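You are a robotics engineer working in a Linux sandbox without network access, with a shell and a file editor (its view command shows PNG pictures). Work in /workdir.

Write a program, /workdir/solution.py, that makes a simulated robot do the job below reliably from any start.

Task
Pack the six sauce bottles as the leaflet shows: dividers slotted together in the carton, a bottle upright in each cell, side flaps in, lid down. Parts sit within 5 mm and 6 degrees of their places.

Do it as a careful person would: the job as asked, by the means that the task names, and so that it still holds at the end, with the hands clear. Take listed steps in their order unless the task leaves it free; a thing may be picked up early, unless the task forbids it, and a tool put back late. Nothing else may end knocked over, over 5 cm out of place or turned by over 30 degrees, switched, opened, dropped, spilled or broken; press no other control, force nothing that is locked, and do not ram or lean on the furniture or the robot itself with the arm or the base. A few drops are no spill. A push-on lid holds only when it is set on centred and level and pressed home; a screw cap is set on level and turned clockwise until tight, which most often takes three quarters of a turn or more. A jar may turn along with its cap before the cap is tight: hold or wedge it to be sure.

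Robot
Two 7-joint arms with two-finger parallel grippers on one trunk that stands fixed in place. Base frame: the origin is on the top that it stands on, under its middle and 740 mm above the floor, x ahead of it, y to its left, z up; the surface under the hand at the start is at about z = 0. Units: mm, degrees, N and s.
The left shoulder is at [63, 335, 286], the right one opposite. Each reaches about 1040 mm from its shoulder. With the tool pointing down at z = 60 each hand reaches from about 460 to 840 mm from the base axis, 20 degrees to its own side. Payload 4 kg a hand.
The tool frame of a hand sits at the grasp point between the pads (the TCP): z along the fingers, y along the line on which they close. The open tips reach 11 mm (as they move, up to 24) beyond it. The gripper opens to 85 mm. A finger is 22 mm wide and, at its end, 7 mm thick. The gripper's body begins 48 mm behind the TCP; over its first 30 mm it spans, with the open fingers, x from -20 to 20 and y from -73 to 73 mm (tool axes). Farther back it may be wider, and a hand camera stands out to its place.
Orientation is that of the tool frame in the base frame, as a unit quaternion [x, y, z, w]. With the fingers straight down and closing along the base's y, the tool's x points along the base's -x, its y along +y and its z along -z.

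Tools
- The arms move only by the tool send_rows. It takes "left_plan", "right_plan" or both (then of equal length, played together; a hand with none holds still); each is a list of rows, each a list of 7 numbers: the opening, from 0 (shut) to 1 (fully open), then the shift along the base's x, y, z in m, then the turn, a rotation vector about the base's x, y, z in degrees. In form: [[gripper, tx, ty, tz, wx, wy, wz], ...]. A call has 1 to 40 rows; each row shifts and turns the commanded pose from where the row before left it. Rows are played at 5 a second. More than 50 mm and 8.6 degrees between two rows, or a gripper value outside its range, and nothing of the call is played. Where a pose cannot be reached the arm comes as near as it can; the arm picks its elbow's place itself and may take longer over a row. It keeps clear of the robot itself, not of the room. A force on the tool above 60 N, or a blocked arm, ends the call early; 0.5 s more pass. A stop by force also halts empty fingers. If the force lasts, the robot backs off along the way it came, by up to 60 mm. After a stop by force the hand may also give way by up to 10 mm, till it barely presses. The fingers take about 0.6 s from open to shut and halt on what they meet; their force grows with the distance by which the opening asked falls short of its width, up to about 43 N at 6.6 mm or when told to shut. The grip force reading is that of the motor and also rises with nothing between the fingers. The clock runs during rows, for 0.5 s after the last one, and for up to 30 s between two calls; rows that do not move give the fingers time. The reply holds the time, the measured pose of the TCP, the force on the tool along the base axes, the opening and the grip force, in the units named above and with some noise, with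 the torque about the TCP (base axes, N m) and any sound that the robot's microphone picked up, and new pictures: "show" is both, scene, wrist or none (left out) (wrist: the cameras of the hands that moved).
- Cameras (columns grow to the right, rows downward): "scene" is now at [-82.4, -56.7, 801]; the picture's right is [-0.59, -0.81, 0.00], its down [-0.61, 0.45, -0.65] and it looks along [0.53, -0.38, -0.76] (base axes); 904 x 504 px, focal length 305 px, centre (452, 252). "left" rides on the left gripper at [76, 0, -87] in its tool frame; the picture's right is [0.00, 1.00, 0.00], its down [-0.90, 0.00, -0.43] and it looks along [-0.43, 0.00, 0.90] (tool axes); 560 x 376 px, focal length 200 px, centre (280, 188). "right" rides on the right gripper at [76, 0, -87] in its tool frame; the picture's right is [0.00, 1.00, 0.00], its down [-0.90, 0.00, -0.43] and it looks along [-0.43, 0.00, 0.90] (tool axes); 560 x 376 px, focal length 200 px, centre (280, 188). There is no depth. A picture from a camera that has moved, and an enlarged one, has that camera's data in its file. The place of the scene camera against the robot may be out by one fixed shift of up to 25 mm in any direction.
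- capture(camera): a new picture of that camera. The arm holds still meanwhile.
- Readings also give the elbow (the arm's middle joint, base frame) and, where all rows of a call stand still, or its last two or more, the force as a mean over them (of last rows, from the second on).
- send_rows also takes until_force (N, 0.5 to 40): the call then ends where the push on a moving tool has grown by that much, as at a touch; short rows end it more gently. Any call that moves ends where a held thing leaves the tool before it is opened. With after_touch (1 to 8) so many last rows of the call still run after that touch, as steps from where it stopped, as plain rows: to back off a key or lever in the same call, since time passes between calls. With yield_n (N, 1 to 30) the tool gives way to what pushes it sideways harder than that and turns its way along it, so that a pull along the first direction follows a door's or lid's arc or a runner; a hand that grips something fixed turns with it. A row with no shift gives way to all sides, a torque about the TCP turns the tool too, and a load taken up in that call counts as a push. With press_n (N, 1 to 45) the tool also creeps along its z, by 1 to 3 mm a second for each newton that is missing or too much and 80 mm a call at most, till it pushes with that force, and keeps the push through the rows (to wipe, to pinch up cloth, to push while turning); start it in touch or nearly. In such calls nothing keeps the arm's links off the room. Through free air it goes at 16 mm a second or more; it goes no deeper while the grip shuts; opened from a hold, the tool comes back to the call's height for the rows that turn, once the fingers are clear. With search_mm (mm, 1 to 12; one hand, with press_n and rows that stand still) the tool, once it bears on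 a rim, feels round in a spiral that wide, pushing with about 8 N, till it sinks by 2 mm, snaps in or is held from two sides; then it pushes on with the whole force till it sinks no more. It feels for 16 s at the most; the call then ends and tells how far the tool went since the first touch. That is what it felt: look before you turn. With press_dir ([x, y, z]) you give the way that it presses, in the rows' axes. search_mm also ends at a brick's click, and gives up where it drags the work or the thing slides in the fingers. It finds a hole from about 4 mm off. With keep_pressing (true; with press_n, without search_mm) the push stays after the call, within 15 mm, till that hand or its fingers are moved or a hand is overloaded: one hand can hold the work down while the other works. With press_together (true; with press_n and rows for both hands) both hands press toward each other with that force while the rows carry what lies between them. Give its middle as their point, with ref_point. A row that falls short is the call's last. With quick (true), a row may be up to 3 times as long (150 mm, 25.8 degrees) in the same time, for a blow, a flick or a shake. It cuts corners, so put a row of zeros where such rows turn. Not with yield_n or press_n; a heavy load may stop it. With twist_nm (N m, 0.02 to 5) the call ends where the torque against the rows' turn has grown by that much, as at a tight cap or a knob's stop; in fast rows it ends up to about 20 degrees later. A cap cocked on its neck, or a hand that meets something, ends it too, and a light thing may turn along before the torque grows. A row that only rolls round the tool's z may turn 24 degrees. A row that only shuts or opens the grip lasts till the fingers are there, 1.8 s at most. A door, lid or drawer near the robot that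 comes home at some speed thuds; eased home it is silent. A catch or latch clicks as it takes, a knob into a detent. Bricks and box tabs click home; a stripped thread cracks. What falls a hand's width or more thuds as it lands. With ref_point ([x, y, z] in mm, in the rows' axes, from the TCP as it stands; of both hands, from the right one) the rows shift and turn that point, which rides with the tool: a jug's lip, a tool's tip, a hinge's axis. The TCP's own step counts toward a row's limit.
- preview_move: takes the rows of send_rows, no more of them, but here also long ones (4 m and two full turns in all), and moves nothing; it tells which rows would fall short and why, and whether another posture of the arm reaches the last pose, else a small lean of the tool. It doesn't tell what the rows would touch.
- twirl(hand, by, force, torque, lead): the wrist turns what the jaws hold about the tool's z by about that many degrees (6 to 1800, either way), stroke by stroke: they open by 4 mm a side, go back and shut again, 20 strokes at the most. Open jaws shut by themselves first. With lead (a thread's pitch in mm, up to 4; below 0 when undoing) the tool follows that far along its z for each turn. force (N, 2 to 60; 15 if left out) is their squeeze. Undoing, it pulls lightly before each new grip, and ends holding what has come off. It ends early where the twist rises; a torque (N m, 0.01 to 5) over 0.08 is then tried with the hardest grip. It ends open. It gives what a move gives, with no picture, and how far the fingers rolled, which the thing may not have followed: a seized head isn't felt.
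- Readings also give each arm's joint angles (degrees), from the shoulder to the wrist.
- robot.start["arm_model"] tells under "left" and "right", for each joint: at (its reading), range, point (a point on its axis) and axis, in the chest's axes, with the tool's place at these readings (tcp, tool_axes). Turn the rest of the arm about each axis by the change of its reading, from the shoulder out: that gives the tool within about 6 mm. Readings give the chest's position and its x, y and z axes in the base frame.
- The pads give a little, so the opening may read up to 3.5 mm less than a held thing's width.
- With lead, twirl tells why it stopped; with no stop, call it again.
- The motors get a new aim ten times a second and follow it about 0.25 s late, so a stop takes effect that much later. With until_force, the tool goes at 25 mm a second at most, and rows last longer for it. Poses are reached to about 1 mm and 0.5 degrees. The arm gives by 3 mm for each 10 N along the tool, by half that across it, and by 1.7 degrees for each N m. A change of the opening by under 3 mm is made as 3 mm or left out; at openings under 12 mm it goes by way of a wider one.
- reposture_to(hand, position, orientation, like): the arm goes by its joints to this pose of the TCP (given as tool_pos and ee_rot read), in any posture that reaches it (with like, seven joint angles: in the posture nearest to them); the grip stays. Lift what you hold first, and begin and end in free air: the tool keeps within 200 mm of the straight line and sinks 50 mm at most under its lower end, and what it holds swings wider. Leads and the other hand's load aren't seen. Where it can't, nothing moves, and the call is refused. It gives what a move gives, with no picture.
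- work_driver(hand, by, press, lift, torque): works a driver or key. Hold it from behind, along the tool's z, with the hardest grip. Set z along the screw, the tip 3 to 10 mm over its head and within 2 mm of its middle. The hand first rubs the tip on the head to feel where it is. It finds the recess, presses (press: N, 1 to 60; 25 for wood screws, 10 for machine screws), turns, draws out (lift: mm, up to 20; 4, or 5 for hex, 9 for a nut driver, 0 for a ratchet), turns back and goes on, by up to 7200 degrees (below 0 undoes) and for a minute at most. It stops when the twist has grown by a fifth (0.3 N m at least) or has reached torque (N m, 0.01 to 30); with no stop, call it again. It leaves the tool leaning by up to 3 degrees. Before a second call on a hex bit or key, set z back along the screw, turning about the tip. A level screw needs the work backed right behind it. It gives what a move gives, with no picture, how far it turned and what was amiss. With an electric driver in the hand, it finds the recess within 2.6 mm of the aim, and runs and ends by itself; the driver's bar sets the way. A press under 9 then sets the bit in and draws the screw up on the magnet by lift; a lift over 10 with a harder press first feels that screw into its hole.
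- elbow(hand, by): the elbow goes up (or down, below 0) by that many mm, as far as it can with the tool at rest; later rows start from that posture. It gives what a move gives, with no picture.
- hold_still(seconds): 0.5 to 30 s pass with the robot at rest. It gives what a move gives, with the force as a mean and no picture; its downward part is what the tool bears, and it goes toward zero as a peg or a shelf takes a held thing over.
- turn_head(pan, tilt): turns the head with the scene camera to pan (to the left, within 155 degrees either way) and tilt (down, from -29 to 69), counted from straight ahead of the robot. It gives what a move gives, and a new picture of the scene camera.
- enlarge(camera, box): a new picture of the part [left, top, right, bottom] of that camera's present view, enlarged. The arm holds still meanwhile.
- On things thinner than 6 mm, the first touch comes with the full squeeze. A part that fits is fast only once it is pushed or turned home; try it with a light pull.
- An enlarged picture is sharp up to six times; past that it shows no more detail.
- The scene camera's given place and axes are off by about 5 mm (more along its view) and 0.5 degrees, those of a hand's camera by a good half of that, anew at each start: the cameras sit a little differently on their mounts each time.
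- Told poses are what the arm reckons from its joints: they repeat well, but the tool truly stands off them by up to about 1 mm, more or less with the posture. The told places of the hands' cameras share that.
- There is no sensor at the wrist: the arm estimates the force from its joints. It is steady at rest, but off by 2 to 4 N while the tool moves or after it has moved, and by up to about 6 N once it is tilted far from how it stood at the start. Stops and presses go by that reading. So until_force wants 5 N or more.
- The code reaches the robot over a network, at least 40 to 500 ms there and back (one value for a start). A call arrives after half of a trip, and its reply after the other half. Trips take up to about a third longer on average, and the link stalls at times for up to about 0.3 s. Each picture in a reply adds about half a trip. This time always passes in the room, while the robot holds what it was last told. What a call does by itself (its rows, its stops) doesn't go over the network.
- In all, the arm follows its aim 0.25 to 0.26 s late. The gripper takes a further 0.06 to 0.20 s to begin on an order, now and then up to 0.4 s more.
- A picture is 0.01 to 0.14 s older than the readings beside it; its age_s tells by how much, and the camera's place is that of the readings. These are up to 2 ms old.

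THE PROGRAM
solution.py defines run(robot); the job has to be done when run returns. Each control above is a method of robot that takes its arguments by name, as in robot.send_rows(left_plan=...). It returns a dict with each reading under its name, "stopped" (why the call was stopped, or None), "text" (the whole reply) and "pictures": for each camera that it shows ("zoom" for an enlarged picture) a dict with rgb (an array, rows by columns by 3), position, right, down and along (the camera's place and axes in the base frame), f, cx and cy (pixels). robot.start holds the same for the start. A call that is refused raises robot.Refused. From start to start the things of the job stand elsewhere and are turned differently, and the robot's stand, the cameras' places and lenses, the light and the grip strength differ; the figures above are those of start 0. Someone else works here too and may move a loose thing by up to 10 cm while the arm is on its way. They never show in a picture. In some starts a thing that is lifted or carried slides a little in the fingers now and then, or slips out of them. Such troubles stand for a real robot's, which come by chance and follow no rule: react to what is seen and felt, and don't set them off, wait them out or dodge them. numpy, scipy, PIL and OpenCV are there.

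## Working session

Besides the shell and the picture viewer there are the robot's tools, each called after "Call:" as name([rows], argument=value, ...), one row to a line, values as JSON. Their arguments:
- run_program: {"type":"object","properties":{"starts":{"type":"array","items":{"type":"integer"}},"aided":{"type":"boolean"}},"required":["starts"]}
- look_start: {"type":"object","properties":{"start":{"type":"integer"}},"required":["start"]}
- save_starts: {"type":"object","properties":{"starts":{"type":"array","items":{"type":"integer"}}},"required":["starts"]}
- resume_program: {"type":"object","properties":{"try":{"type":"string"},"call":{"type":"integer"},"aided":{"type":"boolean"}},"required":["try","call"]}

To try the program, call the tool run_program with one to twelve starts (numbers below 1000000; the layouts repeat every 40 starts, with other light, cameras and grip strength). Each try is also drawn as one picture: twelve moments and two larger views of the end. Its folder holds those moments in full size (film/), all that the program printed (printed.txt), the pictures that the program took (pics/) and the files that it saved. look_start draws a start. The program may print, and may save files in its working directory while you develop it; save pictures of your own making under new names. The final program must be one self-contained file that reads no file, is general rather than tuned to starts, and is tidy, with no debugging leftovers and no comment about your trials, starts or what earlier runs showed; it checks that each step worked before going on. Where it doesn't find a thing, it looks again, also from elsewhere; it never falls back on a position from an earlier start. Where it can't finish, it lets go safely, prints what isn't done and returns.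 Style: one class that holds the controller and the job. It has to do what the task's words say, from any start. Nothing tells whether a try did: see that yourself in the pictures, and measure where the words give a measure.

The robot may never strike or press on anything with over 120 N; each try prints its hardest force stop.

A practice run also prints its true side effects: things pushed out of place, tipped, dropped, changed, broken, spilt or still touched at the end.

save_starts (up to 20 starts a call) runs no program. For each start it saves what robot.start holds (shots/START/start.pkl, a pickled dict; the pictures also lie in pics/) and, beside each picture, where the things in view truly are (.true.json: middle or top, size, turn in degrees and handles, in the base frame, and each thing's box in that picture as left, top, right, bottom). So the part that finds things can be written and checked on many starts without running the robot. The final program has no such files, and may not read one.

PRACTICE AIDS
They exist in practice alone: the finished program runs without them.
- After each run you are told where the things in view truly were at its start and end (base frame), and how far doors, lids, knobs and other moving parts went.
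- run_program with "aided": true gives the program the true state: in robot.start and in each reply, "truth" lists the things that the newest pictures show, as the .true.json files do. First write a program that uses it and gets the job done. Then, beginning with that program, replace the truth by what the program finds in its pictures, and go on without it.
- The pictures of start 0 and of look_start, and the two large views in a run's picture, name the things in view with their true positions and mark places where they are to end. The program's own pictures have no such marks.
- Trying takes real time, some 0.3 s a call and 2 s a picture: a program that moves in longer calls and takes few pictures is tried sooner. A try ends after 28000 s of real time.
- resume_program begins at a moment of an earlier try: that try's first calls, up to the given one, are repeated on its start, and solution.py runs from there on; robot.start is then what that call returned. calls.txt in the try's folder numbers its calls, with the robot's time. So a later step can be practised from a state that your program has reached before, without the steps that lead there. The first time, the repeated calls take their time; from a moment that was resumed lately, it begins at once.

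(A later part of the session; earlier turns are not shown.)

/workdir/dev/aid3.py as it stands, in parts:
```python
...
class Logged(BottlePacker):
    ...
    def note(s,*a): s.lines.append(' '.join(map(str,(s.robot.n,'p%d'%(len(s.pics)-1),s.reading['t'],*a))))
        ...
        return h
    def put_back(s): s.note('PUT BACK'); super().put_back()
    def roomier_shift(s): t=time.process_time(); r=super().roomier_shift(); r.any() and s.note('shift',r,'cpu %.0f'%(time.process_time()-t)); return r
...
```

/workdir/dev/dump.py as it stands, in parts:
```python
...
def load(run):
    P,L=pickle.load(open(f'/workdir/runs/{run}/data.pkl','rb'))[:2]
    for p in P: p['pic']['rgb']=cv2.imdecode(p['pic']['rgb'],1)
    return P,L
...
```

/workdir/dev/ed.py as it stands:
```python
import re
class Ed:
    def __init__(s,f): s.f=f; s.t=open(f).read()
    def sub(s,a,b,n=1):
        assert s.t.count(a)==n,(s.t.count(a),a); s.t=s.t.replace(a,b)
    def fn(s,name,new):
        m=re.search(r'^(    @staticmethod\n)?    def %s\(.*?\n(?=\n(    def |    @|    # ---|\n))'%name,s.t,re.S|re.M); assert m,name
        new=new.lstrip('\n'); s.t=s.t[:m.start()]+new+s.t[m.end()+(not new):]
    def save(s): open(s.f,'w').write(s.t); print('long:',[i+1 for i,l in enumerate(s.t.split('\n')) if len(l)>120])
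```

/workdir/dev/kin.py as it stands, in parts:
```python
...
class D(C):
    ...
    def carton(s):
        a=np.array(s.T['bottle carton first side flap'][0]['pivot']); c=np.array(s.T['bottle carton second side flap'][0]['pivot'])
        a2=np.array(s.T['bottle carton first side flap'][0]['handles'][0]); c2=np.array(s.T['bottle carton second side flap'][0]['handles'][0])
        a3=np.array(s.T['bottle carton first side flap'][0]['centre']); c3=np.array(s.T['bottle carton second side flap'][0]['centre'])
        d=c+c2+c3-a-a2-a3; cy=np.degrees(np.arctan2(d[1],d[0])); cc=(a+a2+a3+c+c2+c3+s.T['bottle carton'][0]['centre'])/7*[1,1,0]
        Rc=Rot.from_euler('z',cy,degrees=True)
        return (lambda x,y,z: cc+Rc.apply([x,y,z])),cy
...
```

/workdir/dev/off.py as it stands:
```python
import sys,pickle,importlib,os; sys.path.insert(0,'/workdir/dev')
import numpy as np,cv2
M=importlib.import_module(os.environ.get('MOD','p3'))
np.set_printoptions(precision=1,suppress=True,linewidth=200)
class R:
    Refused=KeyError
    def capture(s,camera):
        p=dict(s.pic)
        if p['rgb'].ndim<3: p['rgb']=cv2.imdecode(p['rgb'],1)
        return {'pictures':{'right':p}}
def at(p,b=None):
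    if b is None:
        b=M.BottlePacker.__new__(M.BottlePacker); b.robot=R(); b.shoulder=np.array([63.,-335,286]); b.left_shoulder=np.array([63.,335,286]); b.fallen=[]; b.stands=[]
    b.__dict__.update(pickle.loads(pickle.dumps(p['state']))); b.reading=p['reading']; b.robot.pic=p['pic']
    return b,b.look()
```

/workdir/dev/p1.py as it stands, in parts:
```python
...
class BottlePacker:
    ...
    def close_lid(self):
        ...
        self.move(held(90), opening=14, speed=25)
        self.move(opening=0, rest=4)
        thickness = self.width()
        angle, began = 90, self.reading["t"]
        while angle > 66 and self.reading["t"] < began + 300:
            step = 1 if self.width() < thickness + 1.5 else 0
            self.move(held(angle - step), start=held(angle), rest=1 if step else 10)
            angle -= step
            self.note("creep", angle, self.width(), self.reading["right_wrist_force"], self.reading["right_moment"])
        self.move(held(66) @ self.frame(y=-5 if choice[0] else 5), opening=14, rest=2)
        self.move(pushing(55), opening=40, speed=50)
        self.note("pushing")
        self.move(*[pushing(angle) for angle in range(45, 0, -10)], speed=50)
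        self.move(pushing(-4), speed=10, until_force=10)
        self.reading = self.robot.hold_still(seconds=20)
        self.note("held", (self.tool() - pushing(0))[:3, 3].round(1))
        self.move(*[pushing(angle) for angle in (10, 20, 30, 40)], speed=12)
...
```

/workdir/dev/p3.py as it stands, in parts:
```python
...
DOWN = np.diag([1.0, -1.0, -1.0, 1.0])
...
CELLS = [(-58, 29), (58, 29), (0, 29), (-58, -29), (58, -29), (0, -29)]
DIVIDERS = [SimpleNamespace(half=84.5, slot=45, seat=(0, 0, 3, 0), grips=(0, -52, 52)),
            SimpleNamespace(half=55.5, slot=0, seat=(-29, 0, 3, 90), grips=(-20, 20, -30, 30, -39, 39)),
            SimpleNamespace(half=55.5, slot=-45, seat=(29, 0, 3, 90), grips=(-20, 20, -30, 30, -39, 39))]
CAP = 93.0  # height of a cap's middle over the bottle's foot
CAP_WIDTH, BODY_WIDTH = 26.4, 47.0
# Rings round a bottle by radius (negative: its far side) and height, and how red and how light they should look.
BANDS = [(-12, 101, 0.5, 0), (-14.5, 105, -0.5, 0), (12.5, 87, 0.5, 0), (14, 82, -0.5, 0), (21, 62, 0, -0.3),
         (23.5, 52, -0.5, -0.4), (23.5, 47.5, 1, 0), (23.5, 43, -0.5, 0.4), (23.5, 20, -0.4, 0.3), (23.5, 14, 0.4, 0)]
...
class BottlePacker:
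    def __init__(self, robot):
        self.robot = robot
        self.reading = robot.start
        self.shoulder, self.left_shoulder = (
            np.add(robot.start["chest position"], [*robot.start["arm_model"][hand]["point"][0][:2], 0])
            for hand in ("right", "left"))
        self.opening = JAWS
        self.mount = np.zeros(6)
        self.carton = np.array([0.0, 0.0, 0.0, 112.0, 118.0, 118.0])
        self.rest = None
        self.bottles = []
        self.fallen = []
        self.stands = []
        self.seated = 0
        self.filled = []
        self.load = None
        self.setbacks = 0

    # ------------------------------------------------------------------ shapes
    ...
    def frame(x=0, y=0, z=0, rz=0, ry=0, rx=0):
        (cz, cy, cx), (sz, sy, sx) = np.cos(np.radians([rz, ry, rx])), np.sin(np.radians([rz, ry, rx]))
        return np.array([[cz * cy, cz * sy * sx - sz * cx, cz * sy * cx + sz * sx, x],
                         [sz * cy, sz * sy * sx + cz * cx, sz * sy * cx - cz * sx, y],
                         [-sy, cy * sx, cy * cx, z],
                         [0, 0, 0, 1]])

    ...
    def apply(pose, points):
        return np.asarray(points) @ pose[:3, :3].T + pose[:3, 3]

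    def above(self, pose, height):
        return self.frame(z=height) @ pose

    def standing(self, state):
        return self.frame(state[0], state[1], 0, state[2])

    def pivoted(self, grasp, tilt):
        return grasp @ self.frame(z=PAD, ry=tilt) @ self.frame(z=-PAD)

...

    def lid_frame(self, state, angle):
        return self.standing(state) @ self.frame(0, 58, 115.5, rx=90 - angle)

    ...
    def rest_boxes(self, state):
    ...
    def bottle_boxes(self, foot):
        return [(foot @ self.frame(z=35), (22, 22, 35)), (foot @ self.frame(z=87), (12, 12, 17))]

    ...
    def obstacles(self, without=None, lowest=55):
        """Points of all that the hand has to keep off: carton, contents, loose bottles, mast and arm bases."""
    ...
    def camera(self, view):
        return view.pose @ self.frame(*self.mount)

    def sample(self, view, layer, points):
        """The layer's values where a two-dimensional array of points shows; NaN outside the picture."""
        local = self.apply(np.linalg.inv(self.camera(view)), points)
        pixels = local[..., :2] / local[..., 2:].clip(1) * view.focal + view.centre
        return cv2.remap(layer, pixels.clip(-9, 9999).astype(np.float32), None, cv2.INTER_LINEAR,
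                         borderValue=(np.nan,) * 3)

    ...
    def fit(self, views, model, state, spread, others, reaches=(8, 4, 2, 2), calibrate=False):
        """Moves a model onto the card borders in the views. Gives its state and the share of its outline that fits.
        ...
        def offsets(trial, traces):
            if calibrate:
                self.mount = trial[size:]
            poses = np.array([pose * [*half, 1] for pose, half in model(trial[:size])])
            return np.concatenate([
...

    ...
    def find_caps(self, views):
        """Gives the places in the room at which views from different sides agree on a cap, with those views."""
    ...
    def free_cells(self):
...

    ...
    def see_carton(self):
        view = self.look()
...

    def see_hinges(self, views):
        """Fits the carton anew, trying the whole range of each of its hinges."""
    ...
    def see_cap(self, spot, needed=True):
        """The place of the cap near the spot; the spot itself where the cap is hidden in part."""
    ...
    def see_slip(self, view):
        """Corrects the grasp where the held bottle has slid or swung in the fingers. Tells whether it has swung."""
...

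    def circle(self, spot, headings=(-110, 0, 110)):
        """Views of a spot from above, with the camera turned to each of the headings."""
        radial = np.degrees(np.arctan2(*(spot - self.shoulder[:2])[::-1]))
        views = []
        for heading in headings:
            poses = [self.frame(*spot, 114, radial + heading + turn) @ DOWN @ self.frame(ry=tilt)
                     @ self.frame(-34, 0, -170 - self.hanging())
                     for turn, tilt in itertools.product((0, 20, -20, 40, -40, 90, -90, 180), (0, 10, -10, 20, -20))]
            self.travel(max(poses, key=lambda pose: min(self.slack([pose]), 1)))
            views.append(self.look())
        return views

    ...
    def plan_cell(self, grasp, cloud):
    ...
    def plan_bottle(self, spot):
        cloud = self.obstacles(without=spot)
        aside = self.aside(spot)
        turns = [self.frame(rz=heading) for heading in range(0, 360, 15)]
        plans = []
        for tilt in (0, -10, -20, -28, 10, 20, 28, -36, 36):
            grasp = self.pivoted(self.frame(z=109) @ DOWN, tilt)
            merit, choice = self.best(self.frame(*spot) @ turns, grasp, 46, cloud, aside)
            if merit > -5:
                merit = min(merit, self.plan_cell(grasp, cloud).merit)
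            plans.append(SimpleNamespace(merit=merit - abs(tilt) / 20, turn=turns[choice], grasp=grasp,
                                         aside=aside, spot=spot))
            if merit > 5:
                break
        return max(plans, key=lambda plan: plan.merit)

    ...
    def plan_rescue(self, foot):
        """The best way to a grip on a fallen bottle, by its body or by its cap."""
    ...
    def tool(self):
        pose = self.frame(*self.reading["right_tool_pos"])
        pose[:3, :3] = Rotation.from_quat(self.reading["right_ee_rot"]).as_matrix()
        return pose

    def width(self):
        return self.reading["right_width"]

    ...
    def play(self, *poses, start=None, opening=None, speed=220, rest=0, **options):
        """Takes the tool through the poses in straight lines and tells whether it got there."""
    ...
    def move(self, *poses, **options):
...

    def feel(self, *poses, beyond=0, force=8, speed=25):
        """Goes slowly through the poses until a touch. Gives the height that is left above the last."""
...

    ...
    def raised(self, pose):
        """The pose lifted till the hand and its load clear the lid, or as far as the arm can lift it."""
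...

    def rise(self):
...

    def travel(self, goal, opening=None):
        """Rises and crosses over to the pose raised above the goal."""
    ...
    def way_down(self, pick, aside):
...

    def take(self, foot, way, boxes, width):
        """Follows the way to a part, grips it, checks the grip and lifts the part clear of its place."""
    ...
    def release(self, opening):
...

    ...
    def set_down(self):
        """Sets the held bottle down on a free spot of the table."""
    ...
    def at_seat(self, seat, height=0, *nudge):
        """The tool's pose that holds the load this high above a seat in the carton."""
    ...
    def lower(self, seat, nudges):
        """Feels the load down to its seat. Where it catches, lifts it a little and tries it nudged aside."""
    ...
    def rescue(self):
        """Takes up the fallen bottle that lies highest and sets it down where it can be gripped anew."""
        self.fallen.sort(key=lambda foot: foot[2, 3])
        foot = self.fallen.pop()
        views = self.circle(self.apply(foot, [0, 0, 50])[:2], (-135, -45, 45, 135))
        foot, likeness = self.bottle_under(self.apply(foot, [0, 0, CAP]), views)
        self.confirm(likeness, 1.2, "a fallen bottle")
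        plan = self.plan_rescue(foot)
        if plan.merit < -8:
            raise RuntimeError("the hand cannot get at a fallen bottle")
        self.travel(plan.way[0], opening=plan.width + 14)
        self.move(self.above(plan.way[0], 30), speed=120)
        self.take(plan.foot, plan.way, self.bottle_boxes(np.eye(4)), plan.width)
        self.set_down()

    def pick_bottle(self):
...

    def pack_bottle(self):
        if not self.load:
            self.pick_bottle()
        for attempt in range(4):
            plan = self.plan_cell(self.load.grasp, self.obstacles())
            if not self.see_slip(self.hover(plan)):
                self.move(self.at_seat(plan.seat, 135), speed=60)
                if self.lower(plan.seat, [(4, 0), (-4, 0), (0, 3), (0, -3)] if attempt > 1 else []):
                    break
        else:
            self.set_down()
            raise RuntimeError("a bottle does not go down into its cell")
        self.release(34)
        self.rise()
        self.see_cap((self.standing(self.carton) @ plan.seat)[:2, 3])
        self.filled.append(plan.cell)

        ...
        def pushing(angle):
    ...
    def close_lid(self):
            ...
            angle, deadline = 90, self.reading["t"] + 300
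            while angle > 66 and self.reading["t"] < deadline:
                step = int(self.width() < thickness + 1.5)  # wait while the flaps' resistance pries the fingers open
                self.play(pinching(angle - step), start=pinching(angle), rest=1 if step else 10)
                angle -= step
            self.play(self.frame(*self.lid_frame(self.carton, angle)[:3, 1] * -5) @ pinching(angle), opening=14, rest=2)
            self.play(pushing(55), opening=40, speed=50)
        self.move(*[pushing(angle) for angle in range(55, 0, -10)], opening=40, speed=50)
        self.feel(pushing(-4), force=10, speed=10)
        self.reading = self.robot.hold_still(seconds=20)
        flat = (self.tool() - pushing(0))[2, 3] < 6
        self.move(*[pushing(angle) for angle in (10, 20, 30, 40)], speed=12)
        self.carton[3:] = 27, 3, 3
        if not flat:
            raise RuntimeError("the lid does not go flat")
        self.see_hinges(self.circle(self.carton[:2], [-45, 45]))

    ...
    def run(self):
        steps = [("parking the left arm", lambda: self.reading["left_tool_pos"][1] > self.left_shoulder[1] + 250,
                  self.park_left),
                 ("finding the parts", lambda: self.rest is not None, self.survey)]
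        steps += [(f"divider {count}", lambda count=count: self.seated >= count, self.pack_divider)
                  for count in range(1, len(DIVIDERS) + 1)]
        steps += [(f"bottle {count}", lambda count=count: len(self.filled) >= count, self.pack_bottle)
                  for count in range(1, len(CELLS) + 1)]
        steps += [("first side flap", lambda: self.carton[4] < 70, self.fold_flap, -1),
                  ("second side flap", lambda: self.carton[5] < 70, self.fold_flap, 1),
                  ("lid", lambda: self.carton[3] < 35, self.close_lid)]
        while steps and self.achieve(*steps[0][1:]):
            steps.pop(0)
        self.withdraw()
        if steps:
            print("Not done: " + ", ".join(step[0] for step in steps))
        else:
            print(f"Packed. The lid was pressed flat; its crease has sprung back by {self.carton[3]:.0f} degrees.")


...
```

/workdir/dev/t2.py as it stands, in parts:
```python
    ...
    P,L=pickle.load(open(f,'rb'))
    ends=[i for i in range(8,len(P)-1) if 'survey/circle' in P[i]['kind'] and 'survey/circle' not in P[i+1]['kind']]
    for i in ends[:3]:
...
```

```bash
cd /workdir && cut -c1-200 runs/027_start145/log.txt | grep -v "search\|hover\|TAKE"; cat > dev/fin.py <<'E'
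import sys,pickle,glob,numpy as np
CELLS=np.array([(-58,29),(58,29),(0,29),(-58,-29),(58,-29),(0,-29)])
def errs(tr):
    T={}
    for t in tr: T.setdefault(t['name'],[]).append(t)
    if 'bottle carton' not in T: return {}
    c=T['bottle carton'][0]; a=np.radians(c['yaw']); R=np.array([[np.cos(a),-np.sin(a)],[np.sin(a),np.cos(a)]]); o={}
    for k in('long divider','short divider','sauce bottle'):
        for t in T.get(k,[]):
            p=(np.array(t['centre'][:2])-c['centre'][:2])@R
            if abs(p[0])>85 or abs(p[1])>55 or t['centre'][2]>62: continue
            if k[0]=='l': o['L']=(*p,(t['yaw']-c['yaw']+90)%180-90)
            elif k[1]=='h': o['S%d'%(p[0]>0)]=(p[0]-29*np.sign(p[0]),p[1],(t['yaw']-c['yaw'])%180-90)
            else: i=np.argmin(np.linalg.norm(CELLS-p,axis=1)); o['b%d'%i]=(*(p-CELLS[i]),t['tilt'])
    return o
if __name__=='__main__':
  for g in sys.argv[1:]:
    for f in sorted(glob.glob(f'/workdir/runs/{g}*/data.pkl')):
        P,L=pickle.load(open(f,'rb')); last={}; first={}
        for n,k,r in L:
            if n=='capture':
                e=errs(r.get('truth',[])); last.update(e)
                for a in e: first.setdefault(a,e[a])
        print(f[14:-9],' '.join(('%s %.0f/%.0f>%.0f'%(k,np.hypot(*v[:2]),first[k][2],v[2]) if k[0]!='b' else '%.1f>%.1f'%(np.hypot(*first[k][:2]),np.hypot(*v[:2]))) for k,v in sorted(last.items())))
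E
python3 dev/fin.py 022 025 026 027
```

```text
0 p-1 391.8 !! start stopped in row 22 (right hand): the held thing left the tool; the comm thud  [317.7, -455.8, 363.7] [-1.0, -0.8, 44.7, 100.1, -17.4, 89.1, -65.0]
27 p8 460.2 SURVEY cerr [-0.4  1.  -0.4] bottles [[380, -300], [327, -207], [314, -105], [195, -71]] 1 FALLEN [([292.0, -460.0, 93.0], [0.26, -0.88, 0.41])]
39 p12 502.9 RESCUE [ 305.4 -505.2  111.3] [ 2.5 -8.9  3.7] like 1.77 err [-0.4 -0.8  0.7] merit 5.0 rank 22.8 toolz [-1.   3.8 -9.2] cpu 4
50 p13 531.8 SLIP seen -3 3 inhand [ 0.8 -0.1 -0.1] tilt 0
52 p13 538.1 set down [ 190.5 -194.9   53.7] [-5.7  4.8 -6.7] inhand [ 0.1  0.5 -0.1] tilt 3
72 p17 575.6 feel 85.8 [ 0.1 -0.6] inhand [-0.1 -0.6 -2.8] tilt 1
80 p19 587.4 feel 85.2 [-0.7 -0.8] inhand [ 0.8 -0.  -2.2] tilt 2
86 p21 594.1 SLIP seen 0 4 inhand [ 0.3 -0.   0. ] tilt 1
88 p21 599.2 feel 83.6 [-0.2  0. ] inhand [ 1.4 -0.2 -0.6] tilt 2
90 p21 601.8 feel 83.3 [ 0.  -0.2] inhand [ 0.7 -0.1 -0.3] tilt 2
108 p25 637.6 see_carton change [-1.4  4.2  1.8 -0.2 -0.6  6.3] err [ 0.1  1.1  0.4  0.   1.2 -0.3] 0.95
187 p44 794.5 hinges [ 287.3 -504.1  194.3  115.1   36.5  118.4] err [0.3 0.9 0.3 0.1 0.2 0.3]
199 p46 828.0 hinges [ 287.5 -504.5  194.3  115.2   36.6   35.6] err [ 0.5  0.5  0.3  0.1  0.2 -1.4]
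243 p47 908.5 !! send_rows stopped in row 8 (right hand): the force on the tool changed by as muc thud  [271.6, -445.2, 139.1] [-31.7, 7.7, -3.3, 136.3, 1.0, 35.9, 42.0]
243 p47 910.9 feel 8.1 [-0.8  0.6]
252 p49 955.5 hinges [ 288.1 -498.1  194.4   25.8    3.     3. ] err [ 0.1  0.9  0.4 -1.3  0.5  0.5]
254 p49 963.4 END rt 717 cpu 36
022_start26 L 1/0>0 S0 1/0>0 S1 2/-1>-1 1.7>1.9 1.0>1.4 0.7>1.7 1.4>2.1 1.5>1.6 0.8>0.8
022_start8 L 1/0>0 S0 1/1>1 S1 1/-1>-1 1.8>1.8 1.4>0.3 1.0>1.0 1.2>0.3 2.2>2.2 2.1>1.1
025_start123 L 1/0>0 S0 2/0>0 S1 1/-1>0 1.4>2.5 0.9>3.6
025_start129 L 1/0>0 S0 1/0>0 S1 2/0>0 0.8>0.8 2.6>1.7 0.7>1.6 2.2>3.7 0.8>0.8 1.5>0.7
025_start130 L 1/0>0 S0 0/1>0 S1 1/0>0 1.0>0.9 1.5>0.9 1.4>1.3 1.9>1.7 2.5>1.7 1.9>0.1
025_start136 L 0/0>0 S0 1/0>1 S1 1/-2>-1 1.9>0.8 0.9>1.6 5.0>5.4 0.8>1.5 1.5>0.8 0.4>0.8
025_start137 L 1/0>0 S0 1/0>0 S1 2/0>-1 1.3>1.3 1.6>1.0 1.5>1.5 1.2>1.2 1.1>1.1 0.5>0.5
025_start138 L 1/0>0 S0 1/1>0 S1 1/0>0 6.4>5.9 3.8>4.2 1.9>2.8 1.3>1.1 1.3>1.3 1.6>0.6
025_start139 L 0/0>0 S0 1/1>0 S1 1/-1>0 1.6>1.5 0.9>2.3 0.7>1.6 2.9>3.5 1.3>0.6 1.1>0.6
025_start140 L 0/0>0 S0 1/1>1 S1 1/0>-1 1.4>1.0 0.0>1.0 1.0>1.0 3.0>3.2 2.2>1.0 2.2>1.4
025_start145 L 0/0>0 S0 1/1>-8 S1 1/0>-1 1.5>5.6 0.5>1.1
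025_start151 L 1/0>0 S0 2/0>0 S1 1/0>-1 1.5>1.4 1.0>1.4 1.0>1.0 1.0>0.0
025_start154 L 1/0>0 S0 1/0>-1 S1 1/0>3 0.3>1.1 6.1>7.1 2.3>2.3 0.9>0.2 1.1>0.3 1.8>2.3
025_start158 L 1/0>0 S0 1/0>0 S1 1/0>2 0.8>0.5 1.7>1.4 1.9>1.9 0.3>0.4 1.2>0.5 1.8>1.7
026_start151 L 1/0>0 S0 2/1>0 S1 1/0>0 0.0>0.0 1.0>1.0 1.4>1.4 1.0>2.0 1.0>1.4 1.0>1.0
027_start145 L 1/0>0 S0 0/-14>-7 S1 0/-2>-1 1.1>1.1 2.3>1.3 5.7>5.7 0.5>0.8 2.0>1.7 1.8>1.3
```

```bash
cd /workdir/dev && cat > t.py <<'E'
from fin import *
from scipy.spatial.transform import Rotation as Ro
np.set_printoptions(precision=1,suppress=True,linewidth=200)
for run,key in (('136','b2'),('138','b0'),('154','b1'),('138','b1')):
    P,L=pickle.load(open(f'/workdir/runs/025_start{run}/data.pkl','rb'))
    i=[i for i,(n,k,r) in enumerate(L) if key in errs(r.get('truth',[]))][0]
    print(run,key)
    for j in range(i-2,i+4):
        n,k,r=L[j]; c=[t for t in r.get('truth',[]) if t['name']=='bottle carton']
        b=min([t for t in r['truth'] if t['name']=='sauce bottle'],key=lambda t:np.linalg.norm(np.subtract(t['centre'],L[i][2]['right_tool_pos'])[:2]))
        print(' ',j,n[:4],r.get('right_tool_pos'),Ro.from_quat(r['right_ee_rot']).as_matrix()[:,2]*10 if 'right_ee_rot' in r else '',r.get('right_wrist_force'),r.get('right_width'),r.get('right_gripper_force'),'stop' if r.get('stopped') else '','C',c[0]['centre'][:2],c[0]['yaw'],'B',b['centre'],b['tilt'],np.array(errs(r['truth']).get(key,0)))
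E
python3 t.py
```

```text
136 b2
  127 capt None  None None None  C [431.0, -543.0] -108.0 B [458.0, -553.0, 215.0] 0 0
  128 send [453.6, -552.7, 250.5] [ 4.3 -0.2 -9. ] [0.8, 0.5, -3.0] 26.0 20.7  C [431.0, -543.0] -108.0 B [457.0, -553.0, 195.0] 3 0
  129 send [454.5, -553.7, 111.7] [ 4.2 -0.3 -9.1] [-1.0, 1.2, 2.7] 26.0 20.9  C [431.0, -543.0] -108.0 B [458.0, -554.0, 56.0] 4 [2.1 0.1 4. ]
  130 send [454.4, -553.3, 111.8] [ 4.2 -0.3 -9.1] [-0.5, 0.8, 0.4] 33.5 0.0  C [431.0, -543.0] -108.0 B [454.0, -554.0, 55.0] 0 [ 3.4 -3.7  0. ]
  131 send [454.0, -553.4, 303.4] [ 4.2 -0.3 -9.1] [-0.4, 1.4, -0.7] 33.5 0.1  C [431.0, -543.0] -108.0 B [454.0, -554.0, 55.0] 0 [ 3.4 -3.7  0. ]
  132 capt None  None None None  C [431.0, -543.0] -108.0 B [454.0, -554.0, 55.0] 0 [ 3.4 -3.7  0. ]
138 b0
  218 capt None  None None None  C [284.0, -133.0] 72.0 B [238.0, -180.0, 216.0] 0 0
  219 send [242.8, -176.5, 250.3] [-3.8 -2.  -9. ] [-0.6, 0.6, -0.8] 26.2 39.8  C [284.0, -133.0] 72.0 B [240.0, -178.0, 195.0] 3 0
  220 send [242.8, -176.0, 111.3] [-3.8 -2.  -9. ] [-0.9, 0.3, 3.0] 26.2 39.9  C [284.0, -133.0] 72.0 B [240.0, -177.0, 56.0] 3 [ 2.6 -0.8  3. ]
  221 send [242.8, -176.0, 111.4] [-3.7 -2.  -9.1] [-0.9, 0.3, 0.4] 34.3 0.1  C [284.0, -133.0] 72.0 B [243.0, -176.0, 55.0] 0 [ 4.4 -3.3  0. ]
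  222 send [242.8, -176.1, 303.7] [-3.7 -2.  -9.1] [-0.6, -1.4, 0.8] 34.3 0.1  C [283.0, -133.0] 72.0 B [243.0, -176.0, 55.0] 0 [ 4.7 -4.2  0. ]
  223 capt None  None None None  C [283.0, -133.0] 72.0 B [243.0, -176.0, 55.0] 0 [ 4.7 -4.2  0. ]
154 b1
  214 capt None  None None None  C [477.0, -280.0] -141.0 B [449.0, -336.0, 220.0] 4 0
  215 send [450.8, -334.0, 250.1] [-0.4 -4.  -9.2] [-0.2, 0.0, -0.8] 26.1 34.3  C [477.0, -280.0] -141.0 B [451.0, -336.0, 195.0] 4 0
  216 send [450.5, -333.9, 114.0] [-0.4 -4.1 -9.1] [0.0, -1.6, -1.1] 26.1 34.1  C [477.0, -280.0] -141.0 B [451.0, -336.0, 58.0] 4 [-2.6 -1.8  4. ]
  217 send [450.6, -333.6, 113.9] [-0.4 -4.1 -9.1] [0.5, -1.2, -0.3] 34.5 0.1  C [477.0, -280.0] -141.0 B [451.0, -333.0, 55.0] 0 [-4.4 -4.2  0. ]
  218 send [450.1, -334.1, 304.3] [-0.4 -4.1 -9.1] [0.3, -0.2, -0.8] 34.5 0.2  C [477.0, -280.0] -141.0 B [451.0, -333.0, 55.0] 0 [-4.4 -4.2  0. ]
  219 capt None  None None None  C [477.0, -280.0] -141.0 B [451.0, -333.0, 55.0] 0 [-4.4 -4.2  0. ]
138 b1
  239 capt None  None None None  C [283.0, -133.0] 72.0 B [275.0, -71.0, 215.0] 0 0
  240 send [280.7, -75.9, 245.0] [-2.8  5.2 -8.1] [0.5, -0.5, -1.6] 25.9 40.0  C [283.0, -133.0] 72.0 B [277.0, -71.0, 189.0] 1 0
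  241 send [279.8, -75.4, 110.3] [-2.6  5.2 -8.1] [1.0, -0.6, -1.5] 25.9 39.3 stop C [283.0, -133.0] 72.0 B [277.0, -70.0, 55.0] 0 [ 0.1 -3.8  0. ]
  242 send [279.9, -75.7, 110.3] [-2.6  5.2 -8.1] [1.5, -1.1, 0.6] 34.3 0.2  C [284.0, -133.0] 72.0 B [278.0, -70.0, 55.0] 0 [ 0.1 -3.8  0. ]
  243 send [280.2, -76.0, 305.1] [-2.6  5.2 -8.1] [0.0, -0.6, 0.5] 34.3 0.0  C [284.0, -132.0] 72.0 B [278.0, -69.0, 55.0] 0 [ 0.1 -3.8  0. ]
  244 capt None  None None None  C [284.0, -132.0] 72.0 B [278.0, -69.0, 55.0] 0 [ 0.1 -3.8  0. ]
```

```bash
cd /workdir/dev && cat > t4.py <<'E'
from off import *
import glob
rows=[]
for f in sorted(glob.glob('../runs/02[5-7]*/data.pkl')):
    P,L=pickle.load(open(f,'rb'))
    ends=[i for i in range(8,len(P)-1) if 'survey/circle' in P[i]['kind'] and 'survey/circle' not in P[i+1]['kind'] and P[i]['state']['filled']]
    for i in ends[-1:]:
        b,_=at(P[i]); V=[at(p,b)[1] for p in P[i-2:i+1]]; b.mount=P[i+1]['state']['mount']; b.carton=P[i+1]['state']['carton']
        b.carton,_=b.fit(V,b.carton_boxes,b.carton,M.CARTON_SPREAD,b.rest_boxes(b.rest))
        c=P[i]['T']['bottle carton'][0]; o=[]
        for cap,vs in b.find_caps(V):
            t=min(P[i]['T']['sauce bottle'],key=lambda t:np.linalg.norm(t['centre'][:2]-cap[:2]))
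            e=cap[:2]-b.carton[:2]-np.subtract(t['centre'],c['centre'])[:2]
            if t['centre'][2]==55 and np.linalg.norm(e)<15: o.append('%s z%.0f n%d'%(e,cap[2],len(vs)))
        print(f[8:-9],*o)
E
python3 t4.py
```

```text
025_start123 [-1.4  0.7] z93 n3 [0.3 2.3] z93 n3
025_start137 [-0.6 -2. ] z93 n3 [-0.7  2.4] z93 n3 [0.9 0.4] z93 n3
025_start145 [ 0.2 -0.4] z93 n3 [1.4 5. ] z93 n3
025_start151 [-1.8  2.2] z93 n3 [0. 0.] z93 n3 [2.6 2.1] z93 n3 [0.2 1.9] z93 n3
025_start154 [0.9 0.5] z93 n3 [-2.6 -0.2] z93 n3 [0.3 1.7] z93 n3 [2.1 4.1] z93 n3 [ 0.6 -0.3] z93 n3
026_start151 [-0.4 -0.2] z93 n3 [1.4 1.7] z93 n3 [-0.6  2.5] z93 n3
027_start145
```

```bash
cd /workdir/dev && cat > t4.py <<'E'
from off import *
import glob
def off(self,views,cell,mode):
    shifts=np.mgrid[-8:8.1:.5,-8:8.1:.5,:1].T.reshape(-1,1,3); base=self.standing(self.carton)@self.frame(*cell,106); score=0
    for view in views:
        eye=np.linalg.inv(base)@self.camera(view)[:,3]
        angle=np.arctan2(-eye[1],-eye[0])+np.linspace(-mode[1],mode[1],25)
        rim=np.c_[np.cos(angle),np.sin(angle),0*angle]
        layer=view.red.clip(0,.7) if mode[0] else view.rgb[...,0]-1.8*view.rgb[...,1]+.8*view.rgb[...,2]
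        a,b=(self.sample(view,layer,self.apply(base,shifts+r*rim)) for r in (mode[2]-1.5,mode[2]+1.5))
        score=score+np.nansum(a-b,axis=1)
    return shifts[score.argmax(),0,:2]
modes=[(l,a,r) for l in (0,1) for a,r in ((1.6,12.5),(1.6,13.2),(1.6,13.8),(2.2,13.2),(3.1,13.2))]; E={m:[] for m in modes}
for f in sorted(glob.glob('../runs/02[2-7]*/data.pkl')):
    P,L=pickle.load(open(f,'rb'))
    if not P or 'state' not in P[0]: continue
    ends=[(i-2,i) for i in range(8,len(P)-1) if 'survey/circle' in P[i]['kind'] and 'survey/circle' not in P[i+1]['kind'] and P[i]['state']['filled']]
    for j,i in ends[-2:]:
        b,_=at(P[i]); V=[at(p,b)[1] for p in P[j:i+1]]; b.mount=P[i+1]['state']['mount']; b.carton=P[i+1]['state']['carton']
        b.carton,_=b.fit(V,b.carton_boxes,b.carton,M.CARTON_SPREAD,b.rest_boxes(b.rest))
        c=P[i]['T']['bottle carton'][0]; R=b.standing(b.carton)[:2,:2]
        for t in P[i]['T']['sauce bottle']:
            loc=np.subtract(t['centre'],c['centre'])[:2]@R
            for cell in M.CELLS:
                if np.linalg.norm(loc-cell)<9 and t['centre'][2]==55:
                    for m in modes: e=off(b,V,cell,m)-(loc-cell); E[m].append((np.linalg.norm(e),e@cell/np.linalg.norm(cell)))
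for m in modes: e=np.array(E[m]); print(m,len(e),np.percentile(e[:,0],[50,90,100]),'radial %.1f'%e[:,1].mean())
E
python3 t4.py
```

```text
(0, 1.6, 12.5) 32 [0.6 1.1 1.8] radial -0.2
(0, 1.6, 13.2) 32 [0.9 1.3 2.2] radial -0.6
(0, 1.6, 13.8) 32 [1.3 2.  3.3] radial -1.1
(0, 2.2, 13.2) 32 [0.8 1.3 2.2] radial -0.5
(0, 3.1, 13.2) 32 [1.  1.4 2.2] radial -0.5
(1, 1.6, 12.5) 32 [0.8 2.6 4. ] radial 0.6
(1, 1.6, 13.2) 32 [0.9 2.1 3.3] radial 0.3
(1, 1.6, 13.8) 32 [1.3 3.1 4.2] radial 0.6
(1, 2.2, 13.2) 32 [0.6 1.7 2.5] radial -0.0
(1, 3.1, 13.2) 32 [0.9 1.5 2.4] radial -0.7
```

```bash
cd /workdir/dev && cat > t5.py <<'E'
from off import *
import glob
def skew(self,views,seat,mode):
    skews=np.arange(-18,19); ys=np.r_[-52:-11:2,12:53:2]
    feet=np.array([self.standing(self.carton)@self.frame(*seat)@self.frame(rz=s) for s in skews]); sc=0
    for view in views:
        a,b,c=(np.sqrt(self.sample(view,view.rgb[...,1],np.array([self.apply(f,np.c_[ys,0*ys+d,0*ys+84]) for f in feet]))) for d in (-mode[1],0,mode[1]))
        sc=sc+np.nansum((b-np.maximum(a,c)).clip(0,.5) if mode[0] else (b-(a+c)/2).clip(-.7,.7),axis=1)/len(ys)/len(views)
    return skews[sc.argmax()],sc.max()-sc[16:21].max()
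modes=[(0,3),(0,4),(1,3),(1,4)]; E={m:[] for m in modes}
for f in sorted(glob.glob('../runs/02[5-7]*/data.pkl')):
    P,L=pickle.load(open(f,'rb'))
    ends=[(i-2,i) for i in range(8,len(P)-1) if 'survey/circle' in P[i]['kind'] and 'survey/circle' not in P[i+1]['kind'] and P[i]['state']['filled']][-2:]
    ends+=[(i,i) for i in range(1,len(P)-1) if P[i]['state']['seated']==3 and P[i]['state']['load'] and 'see_carton' in P[i]['kind'] and 'see_carton' in P[i-1]['kind']]
    for j,i in ends:
        b,_=at(P[i]); V=[at(p,b)[1] for p in P[j:i+1]]; b.mount=P[i+1]['state']['mount']; b.carton=P[i+1]['state']['carton']
        c=P[i]['T']['bottle carton'][0]; R=b.standing(b.carton)[:2,:2]
        for t in P[i]['T']['short divider']:
            loc=np.subtract(t['centre'],c['centre'])[:2]@R; tr=(t['yaw']-c['yaw'])%180-90
            for m in modes: s,g=skew(b,V,M.DIVIDERS[1+(loc[0]>0)].seat,m); E[m].append((i-j,tr,s,g*100))
for m in modes:
    e=np.array(E[m])
    for n in (0,2):
        q=e[e[:,0]==n]; print(m,n,len(q),np.percentile(abs(q[:,1]-q[:,2]),[50,90,97,100]),'false gain max %.0f'%q[abs(q[:,1]-q[:,2])>3][:,3].max(initial=0),'true',q[abs(q[:,1])>4][:6,1:].round().astype(int).tolist())
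E
python3 t5.py
```

```text
(0, 3) 0 234 [ 1.  9. 17. 22.] false gain max 42 true [[-14, -7, 0], [-13, -4, 0], [-13, -3, 1], [-13, 4, 4], [-13, -10, 18], [-13, -8, 2]]
(0, 3) 2 18 [ 1.   1.   9.3 18. ] false gain max 17 true [[-14, 4, 17]]
(0, 4) 0 234 [ 1.   9.7 18.  22. ] false gain max 41 true [[-14, -2, 0], [-13, -4, 4], [-13, -3, 1], [-13, 4, 3], [-13, -9, 11], [-13, -7, 1]]
(0, 4) 2 18 [ 1.   2.   9.8 18. ] false gain max 7 true [[-14, 4, 7]]
(1, 3) 0 234 [ 1.  8. 18. 22.] false gain max 22 true [[-14, -4, 3], [-13, 4, 4], [-13, -3, 1], [-13, -14, 14], [-13, -6, 11], [-13, 9, 1]]
(1, 3) 2 18 [ 1.   3.  10.8 19. ] false gain max 7 true [[-14, 5, 7]]
(1, 4) 0 234 [ 1.  8. 17. 18.] false gain max 16 true [[-14, -5, 5], [-13, 3, 1], [-13, -5, 3], [-13, -15, 12], [-13, -7, 13], [-13, -3, 0]]
(1, 4) 2 18 [ 0.   1.3  9.8 18. ] false gain max 6 true [[-14, 4, 6]]
```

```bash
cd /workdir/dev && cat > t.py <<'E'
from ed import Ed
e=Ed('p3.py')
e.sub('''        self.filled = []
''','''        self.filled = []
        self.offsets = {}
        self.jostled = set()
''')
e.sub('''DIVIDERS = [''','''MIDDLE_CELLS = {(0, 29), (0, -29)}
DIVIDERS = [''')
e.sub('''CAP_WIDTH, BODY_WIDTH = 26.4, 47.0
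''','''CAP_WIDTH, BODY_WIDTH = 26.4, 47.0
CAP_TILTS = (0, -10, -20, -28, 10, 20, 28, -36, 36)
''')
e.sub('''    def lid_frame(self''','''    def cap_grasp(self, tilt):
        return self.pivoted(self.frame(z=109) @ DOWN, tilt)

    def lid_frame(self''')
e.sub('''        for tilt in (0, -10, -20, -28, 10, 20, 28, -36, 36):
            grasp = self.pivoted(self.frame(z=109) @ DOWN, tilt)
''','''        for tilt in CAP_TILTS:
            grasp = self.cap_grasp(tilt)
''')
e.sub('''    def circle(self''','''    def see_offsets(self):
        """Measures by the far rim of each cap how far the packed bottles stand off the middles of their cells."""
        views = self.circle(self.carton[:2])
        self.see_carton()
        self.see_hinges(views)
        shifts = np.mgrid[-8:8.1:0.5, -8:8.1:0.5, :1].T.reshape(-1, 1, 3)
        for cell in CELLS:
            top = self.standing(self.carton) @ self.frame(*cell, 106)
            contrast = 0
            for view in views:
                eye = np.linalg.inv(top) @ self.camera(view)[:, 3]
                angle = np.arctan2(-eye[1], -eye[0]) + np.linspace(-1.6, 1.6, 25)
                rim = np.c_[np.cos(angle), np.sin(angle), np.zeros(25)]
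                inner, outer = (self.sample(view, view.rgb, self.apply(top, shifts + size * rim)) for size in (11, 14))
                contrast += np.nansum((inner - outer) @ (1, -1.8, 0.8), axis=1)
            self.offsets[cell] = shifts[contrast.argmax(), 0, :2]

    def astray(self):
        """The cells whose bottles are not known to stand well between straight dividers."""
        return [cell for cell in CELLS if cell in self.jostled
                or np.linalg.norm(self.offsets.get(cell, np.inf)) > 3.6 + 0.4 * self.setbacks]

    def circle(self''')
e.sub('''        plan = self.plan_rescue(foot)
''','''        if foot[2, 3] > 55:
            self.jostled |= MIDDLE_CELLS
        plan = self.plan_rescue(foot)
''')
e.fn('pack_bottle','''
    def leave_bottle(self, plan):
        """Lets go of a bottle in its cell. Dividers that may have been knocked askew are first pushed straight."""
        if self.jostled:
            along = 3.5 * self.standing(self.carton)[:2, 0]
            sways = [self.frame(*side * along, 2) for side in (0, -1, 1, 0) if side * plan.cell[0] <= 0]
            self.play(*np.repeat([*sways, self.frame()], 2, axis=0) @ self.tool(), speed=12, rest=1)
            self.jostled.discard(plan.cell)
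        self.release(34)
        self.rise()
        self.see_cap((self.standing(self.carton) @ plan.seat)[:2, 3])
        self.filled.append(plan.cell)

    def pack_bottle(self):
        if not self.load:
            self.pick_bottle()
        for attempt in range(4):
            plan = self.plan_cell(self.load.grasp, self.obstacles())
            if not self.see_slip(self.hover(plan)):
                self.move(self.at_seat(plan.seat, 135), speed=60)
                if self.lower(plan.seat, [(4, 0), (-4, 0), (0, 4), (0, -4)] if attempt else []):
                    self.leave_bottle(plan)
                    return
                self.jostled |= MIDDLE_CELLS
        self.set_down()
        raise RuntimeError("a bottle does not go down into its cell")

    def reseat(self, cell):
        """Lifts a packed bottle a little and sets it down in the middle of its cell."""
        self.filled.remove(cell)
        offset = self.offsets.pop(cell)
        cloud = self.obstacles()
        grasp = self.cap_grasp(
            max(CAP_TILTS, key=lambda tilt: self.plan_cell(self.cap_grasp(tilt), cloud).merit - abs(tilt) / 20))
        plan = self.plan_cell(grasp, cloud)
        self.travel(self.standing(self.carton) @ plan.seat @ grasp, opening=35)
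        self.see_carton()
        foot, halfway = (self.standing(self.carton) @ self.frame(*offset * share) @ plan.seat for share in (1, 0.5))
        self.move(self.above(halfway @ grasp, 60))
        self.take(foot, self.way_down(halfway @ grasp, (0, 0)), self.bottle_boxes(np.eye(4)), CAP_WIDTH)
        if not self.lower(plan.seat, []):
            raise RuntimeError("a bottle does not go back down into its cell")
        self.leave_bottle(plan)

    def centre_bottles(self):
        while self.free_cells():
            self.pack_bottle()
        self.see_offsets()
        if self.astray():
            for cell in self.astray():
                self.reseat(cell)
            self.see_offsets()
''')
e.sub('''        steps += [("first side flap"''','''        steps += [("centring the bottles", lambda: not self.astray(), self.centre_bottles),
                  ("first side flap"''')
e.sub("self.feel(pushing(-4), force=10, speed=10)","self.feel(pushing(-4), force=10, speed=5)")
e.save()
e=Ed('aid3.py')
e.sub("    def put_back(s)","""    def see_offsets(s):
        super().see_offsets(); c=s.T.get('bottle carton'); o=[]
        for cell in CELLS:
            tr=min([np.subtract(t['centre'],c[0]['centre'])[:2]@s.standing(s.carton)[:2,:2]-cell for t in s.T['sauce bottle']],key=np.linalg.norm) if c else 0
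            o.append('%.1f(%.1f)'%(np.linalg.norm(s.offsets[cell]),np.linalg.norm(tr)))
        s.note('OFFSETS',*o,s.jostled or '')
    def put_back(s)""")
e.save()
E
python3 t.py
cat > chaos.py <<'E'


class Clumsy(Logged):
    """Practice harness: lets go of some bottles in the air, to exercise the recovery."""
    drops=0
    def hover(s,plan):
        rng=np.random.default_rng(int(abs(s.carton[0])*1000)+s.drops)
        if s.load.width>9 and s.drops<2 and len(s.filled)>=(1,4)[s.drops] and not s.setbacks:
            s.drops+=1; goal=s.raised(s.at_seat(plan.seat))
            if rng.random()<.5: s.travel(s.frame(*rng.normal(0,25,2))@goal)
            else: s.rise(); s.play(s.frame(*(goal-s.tool())[:2,3]*rng.uniform(0,.4))@s.tool())
            s.note('DROP',s.tool()[:3,3]); s.release(50); raise RuntimeError('let go')
        return super().hover(plan)
Logged=Clumsy
E
cat p3.py aid3.py chaos.py > ../solution.py; python3 -m pyflakes p3.py 2>&1 | head; python3 -c "import ast;ast.parse(open('../solution.py').read())"
```

```text
long: []
long: [10, 25, 27, 35, 44, 46, 49, 53, 57, 60, 64, 76, 80, 90]
python3.13: No module named pyflakes
```

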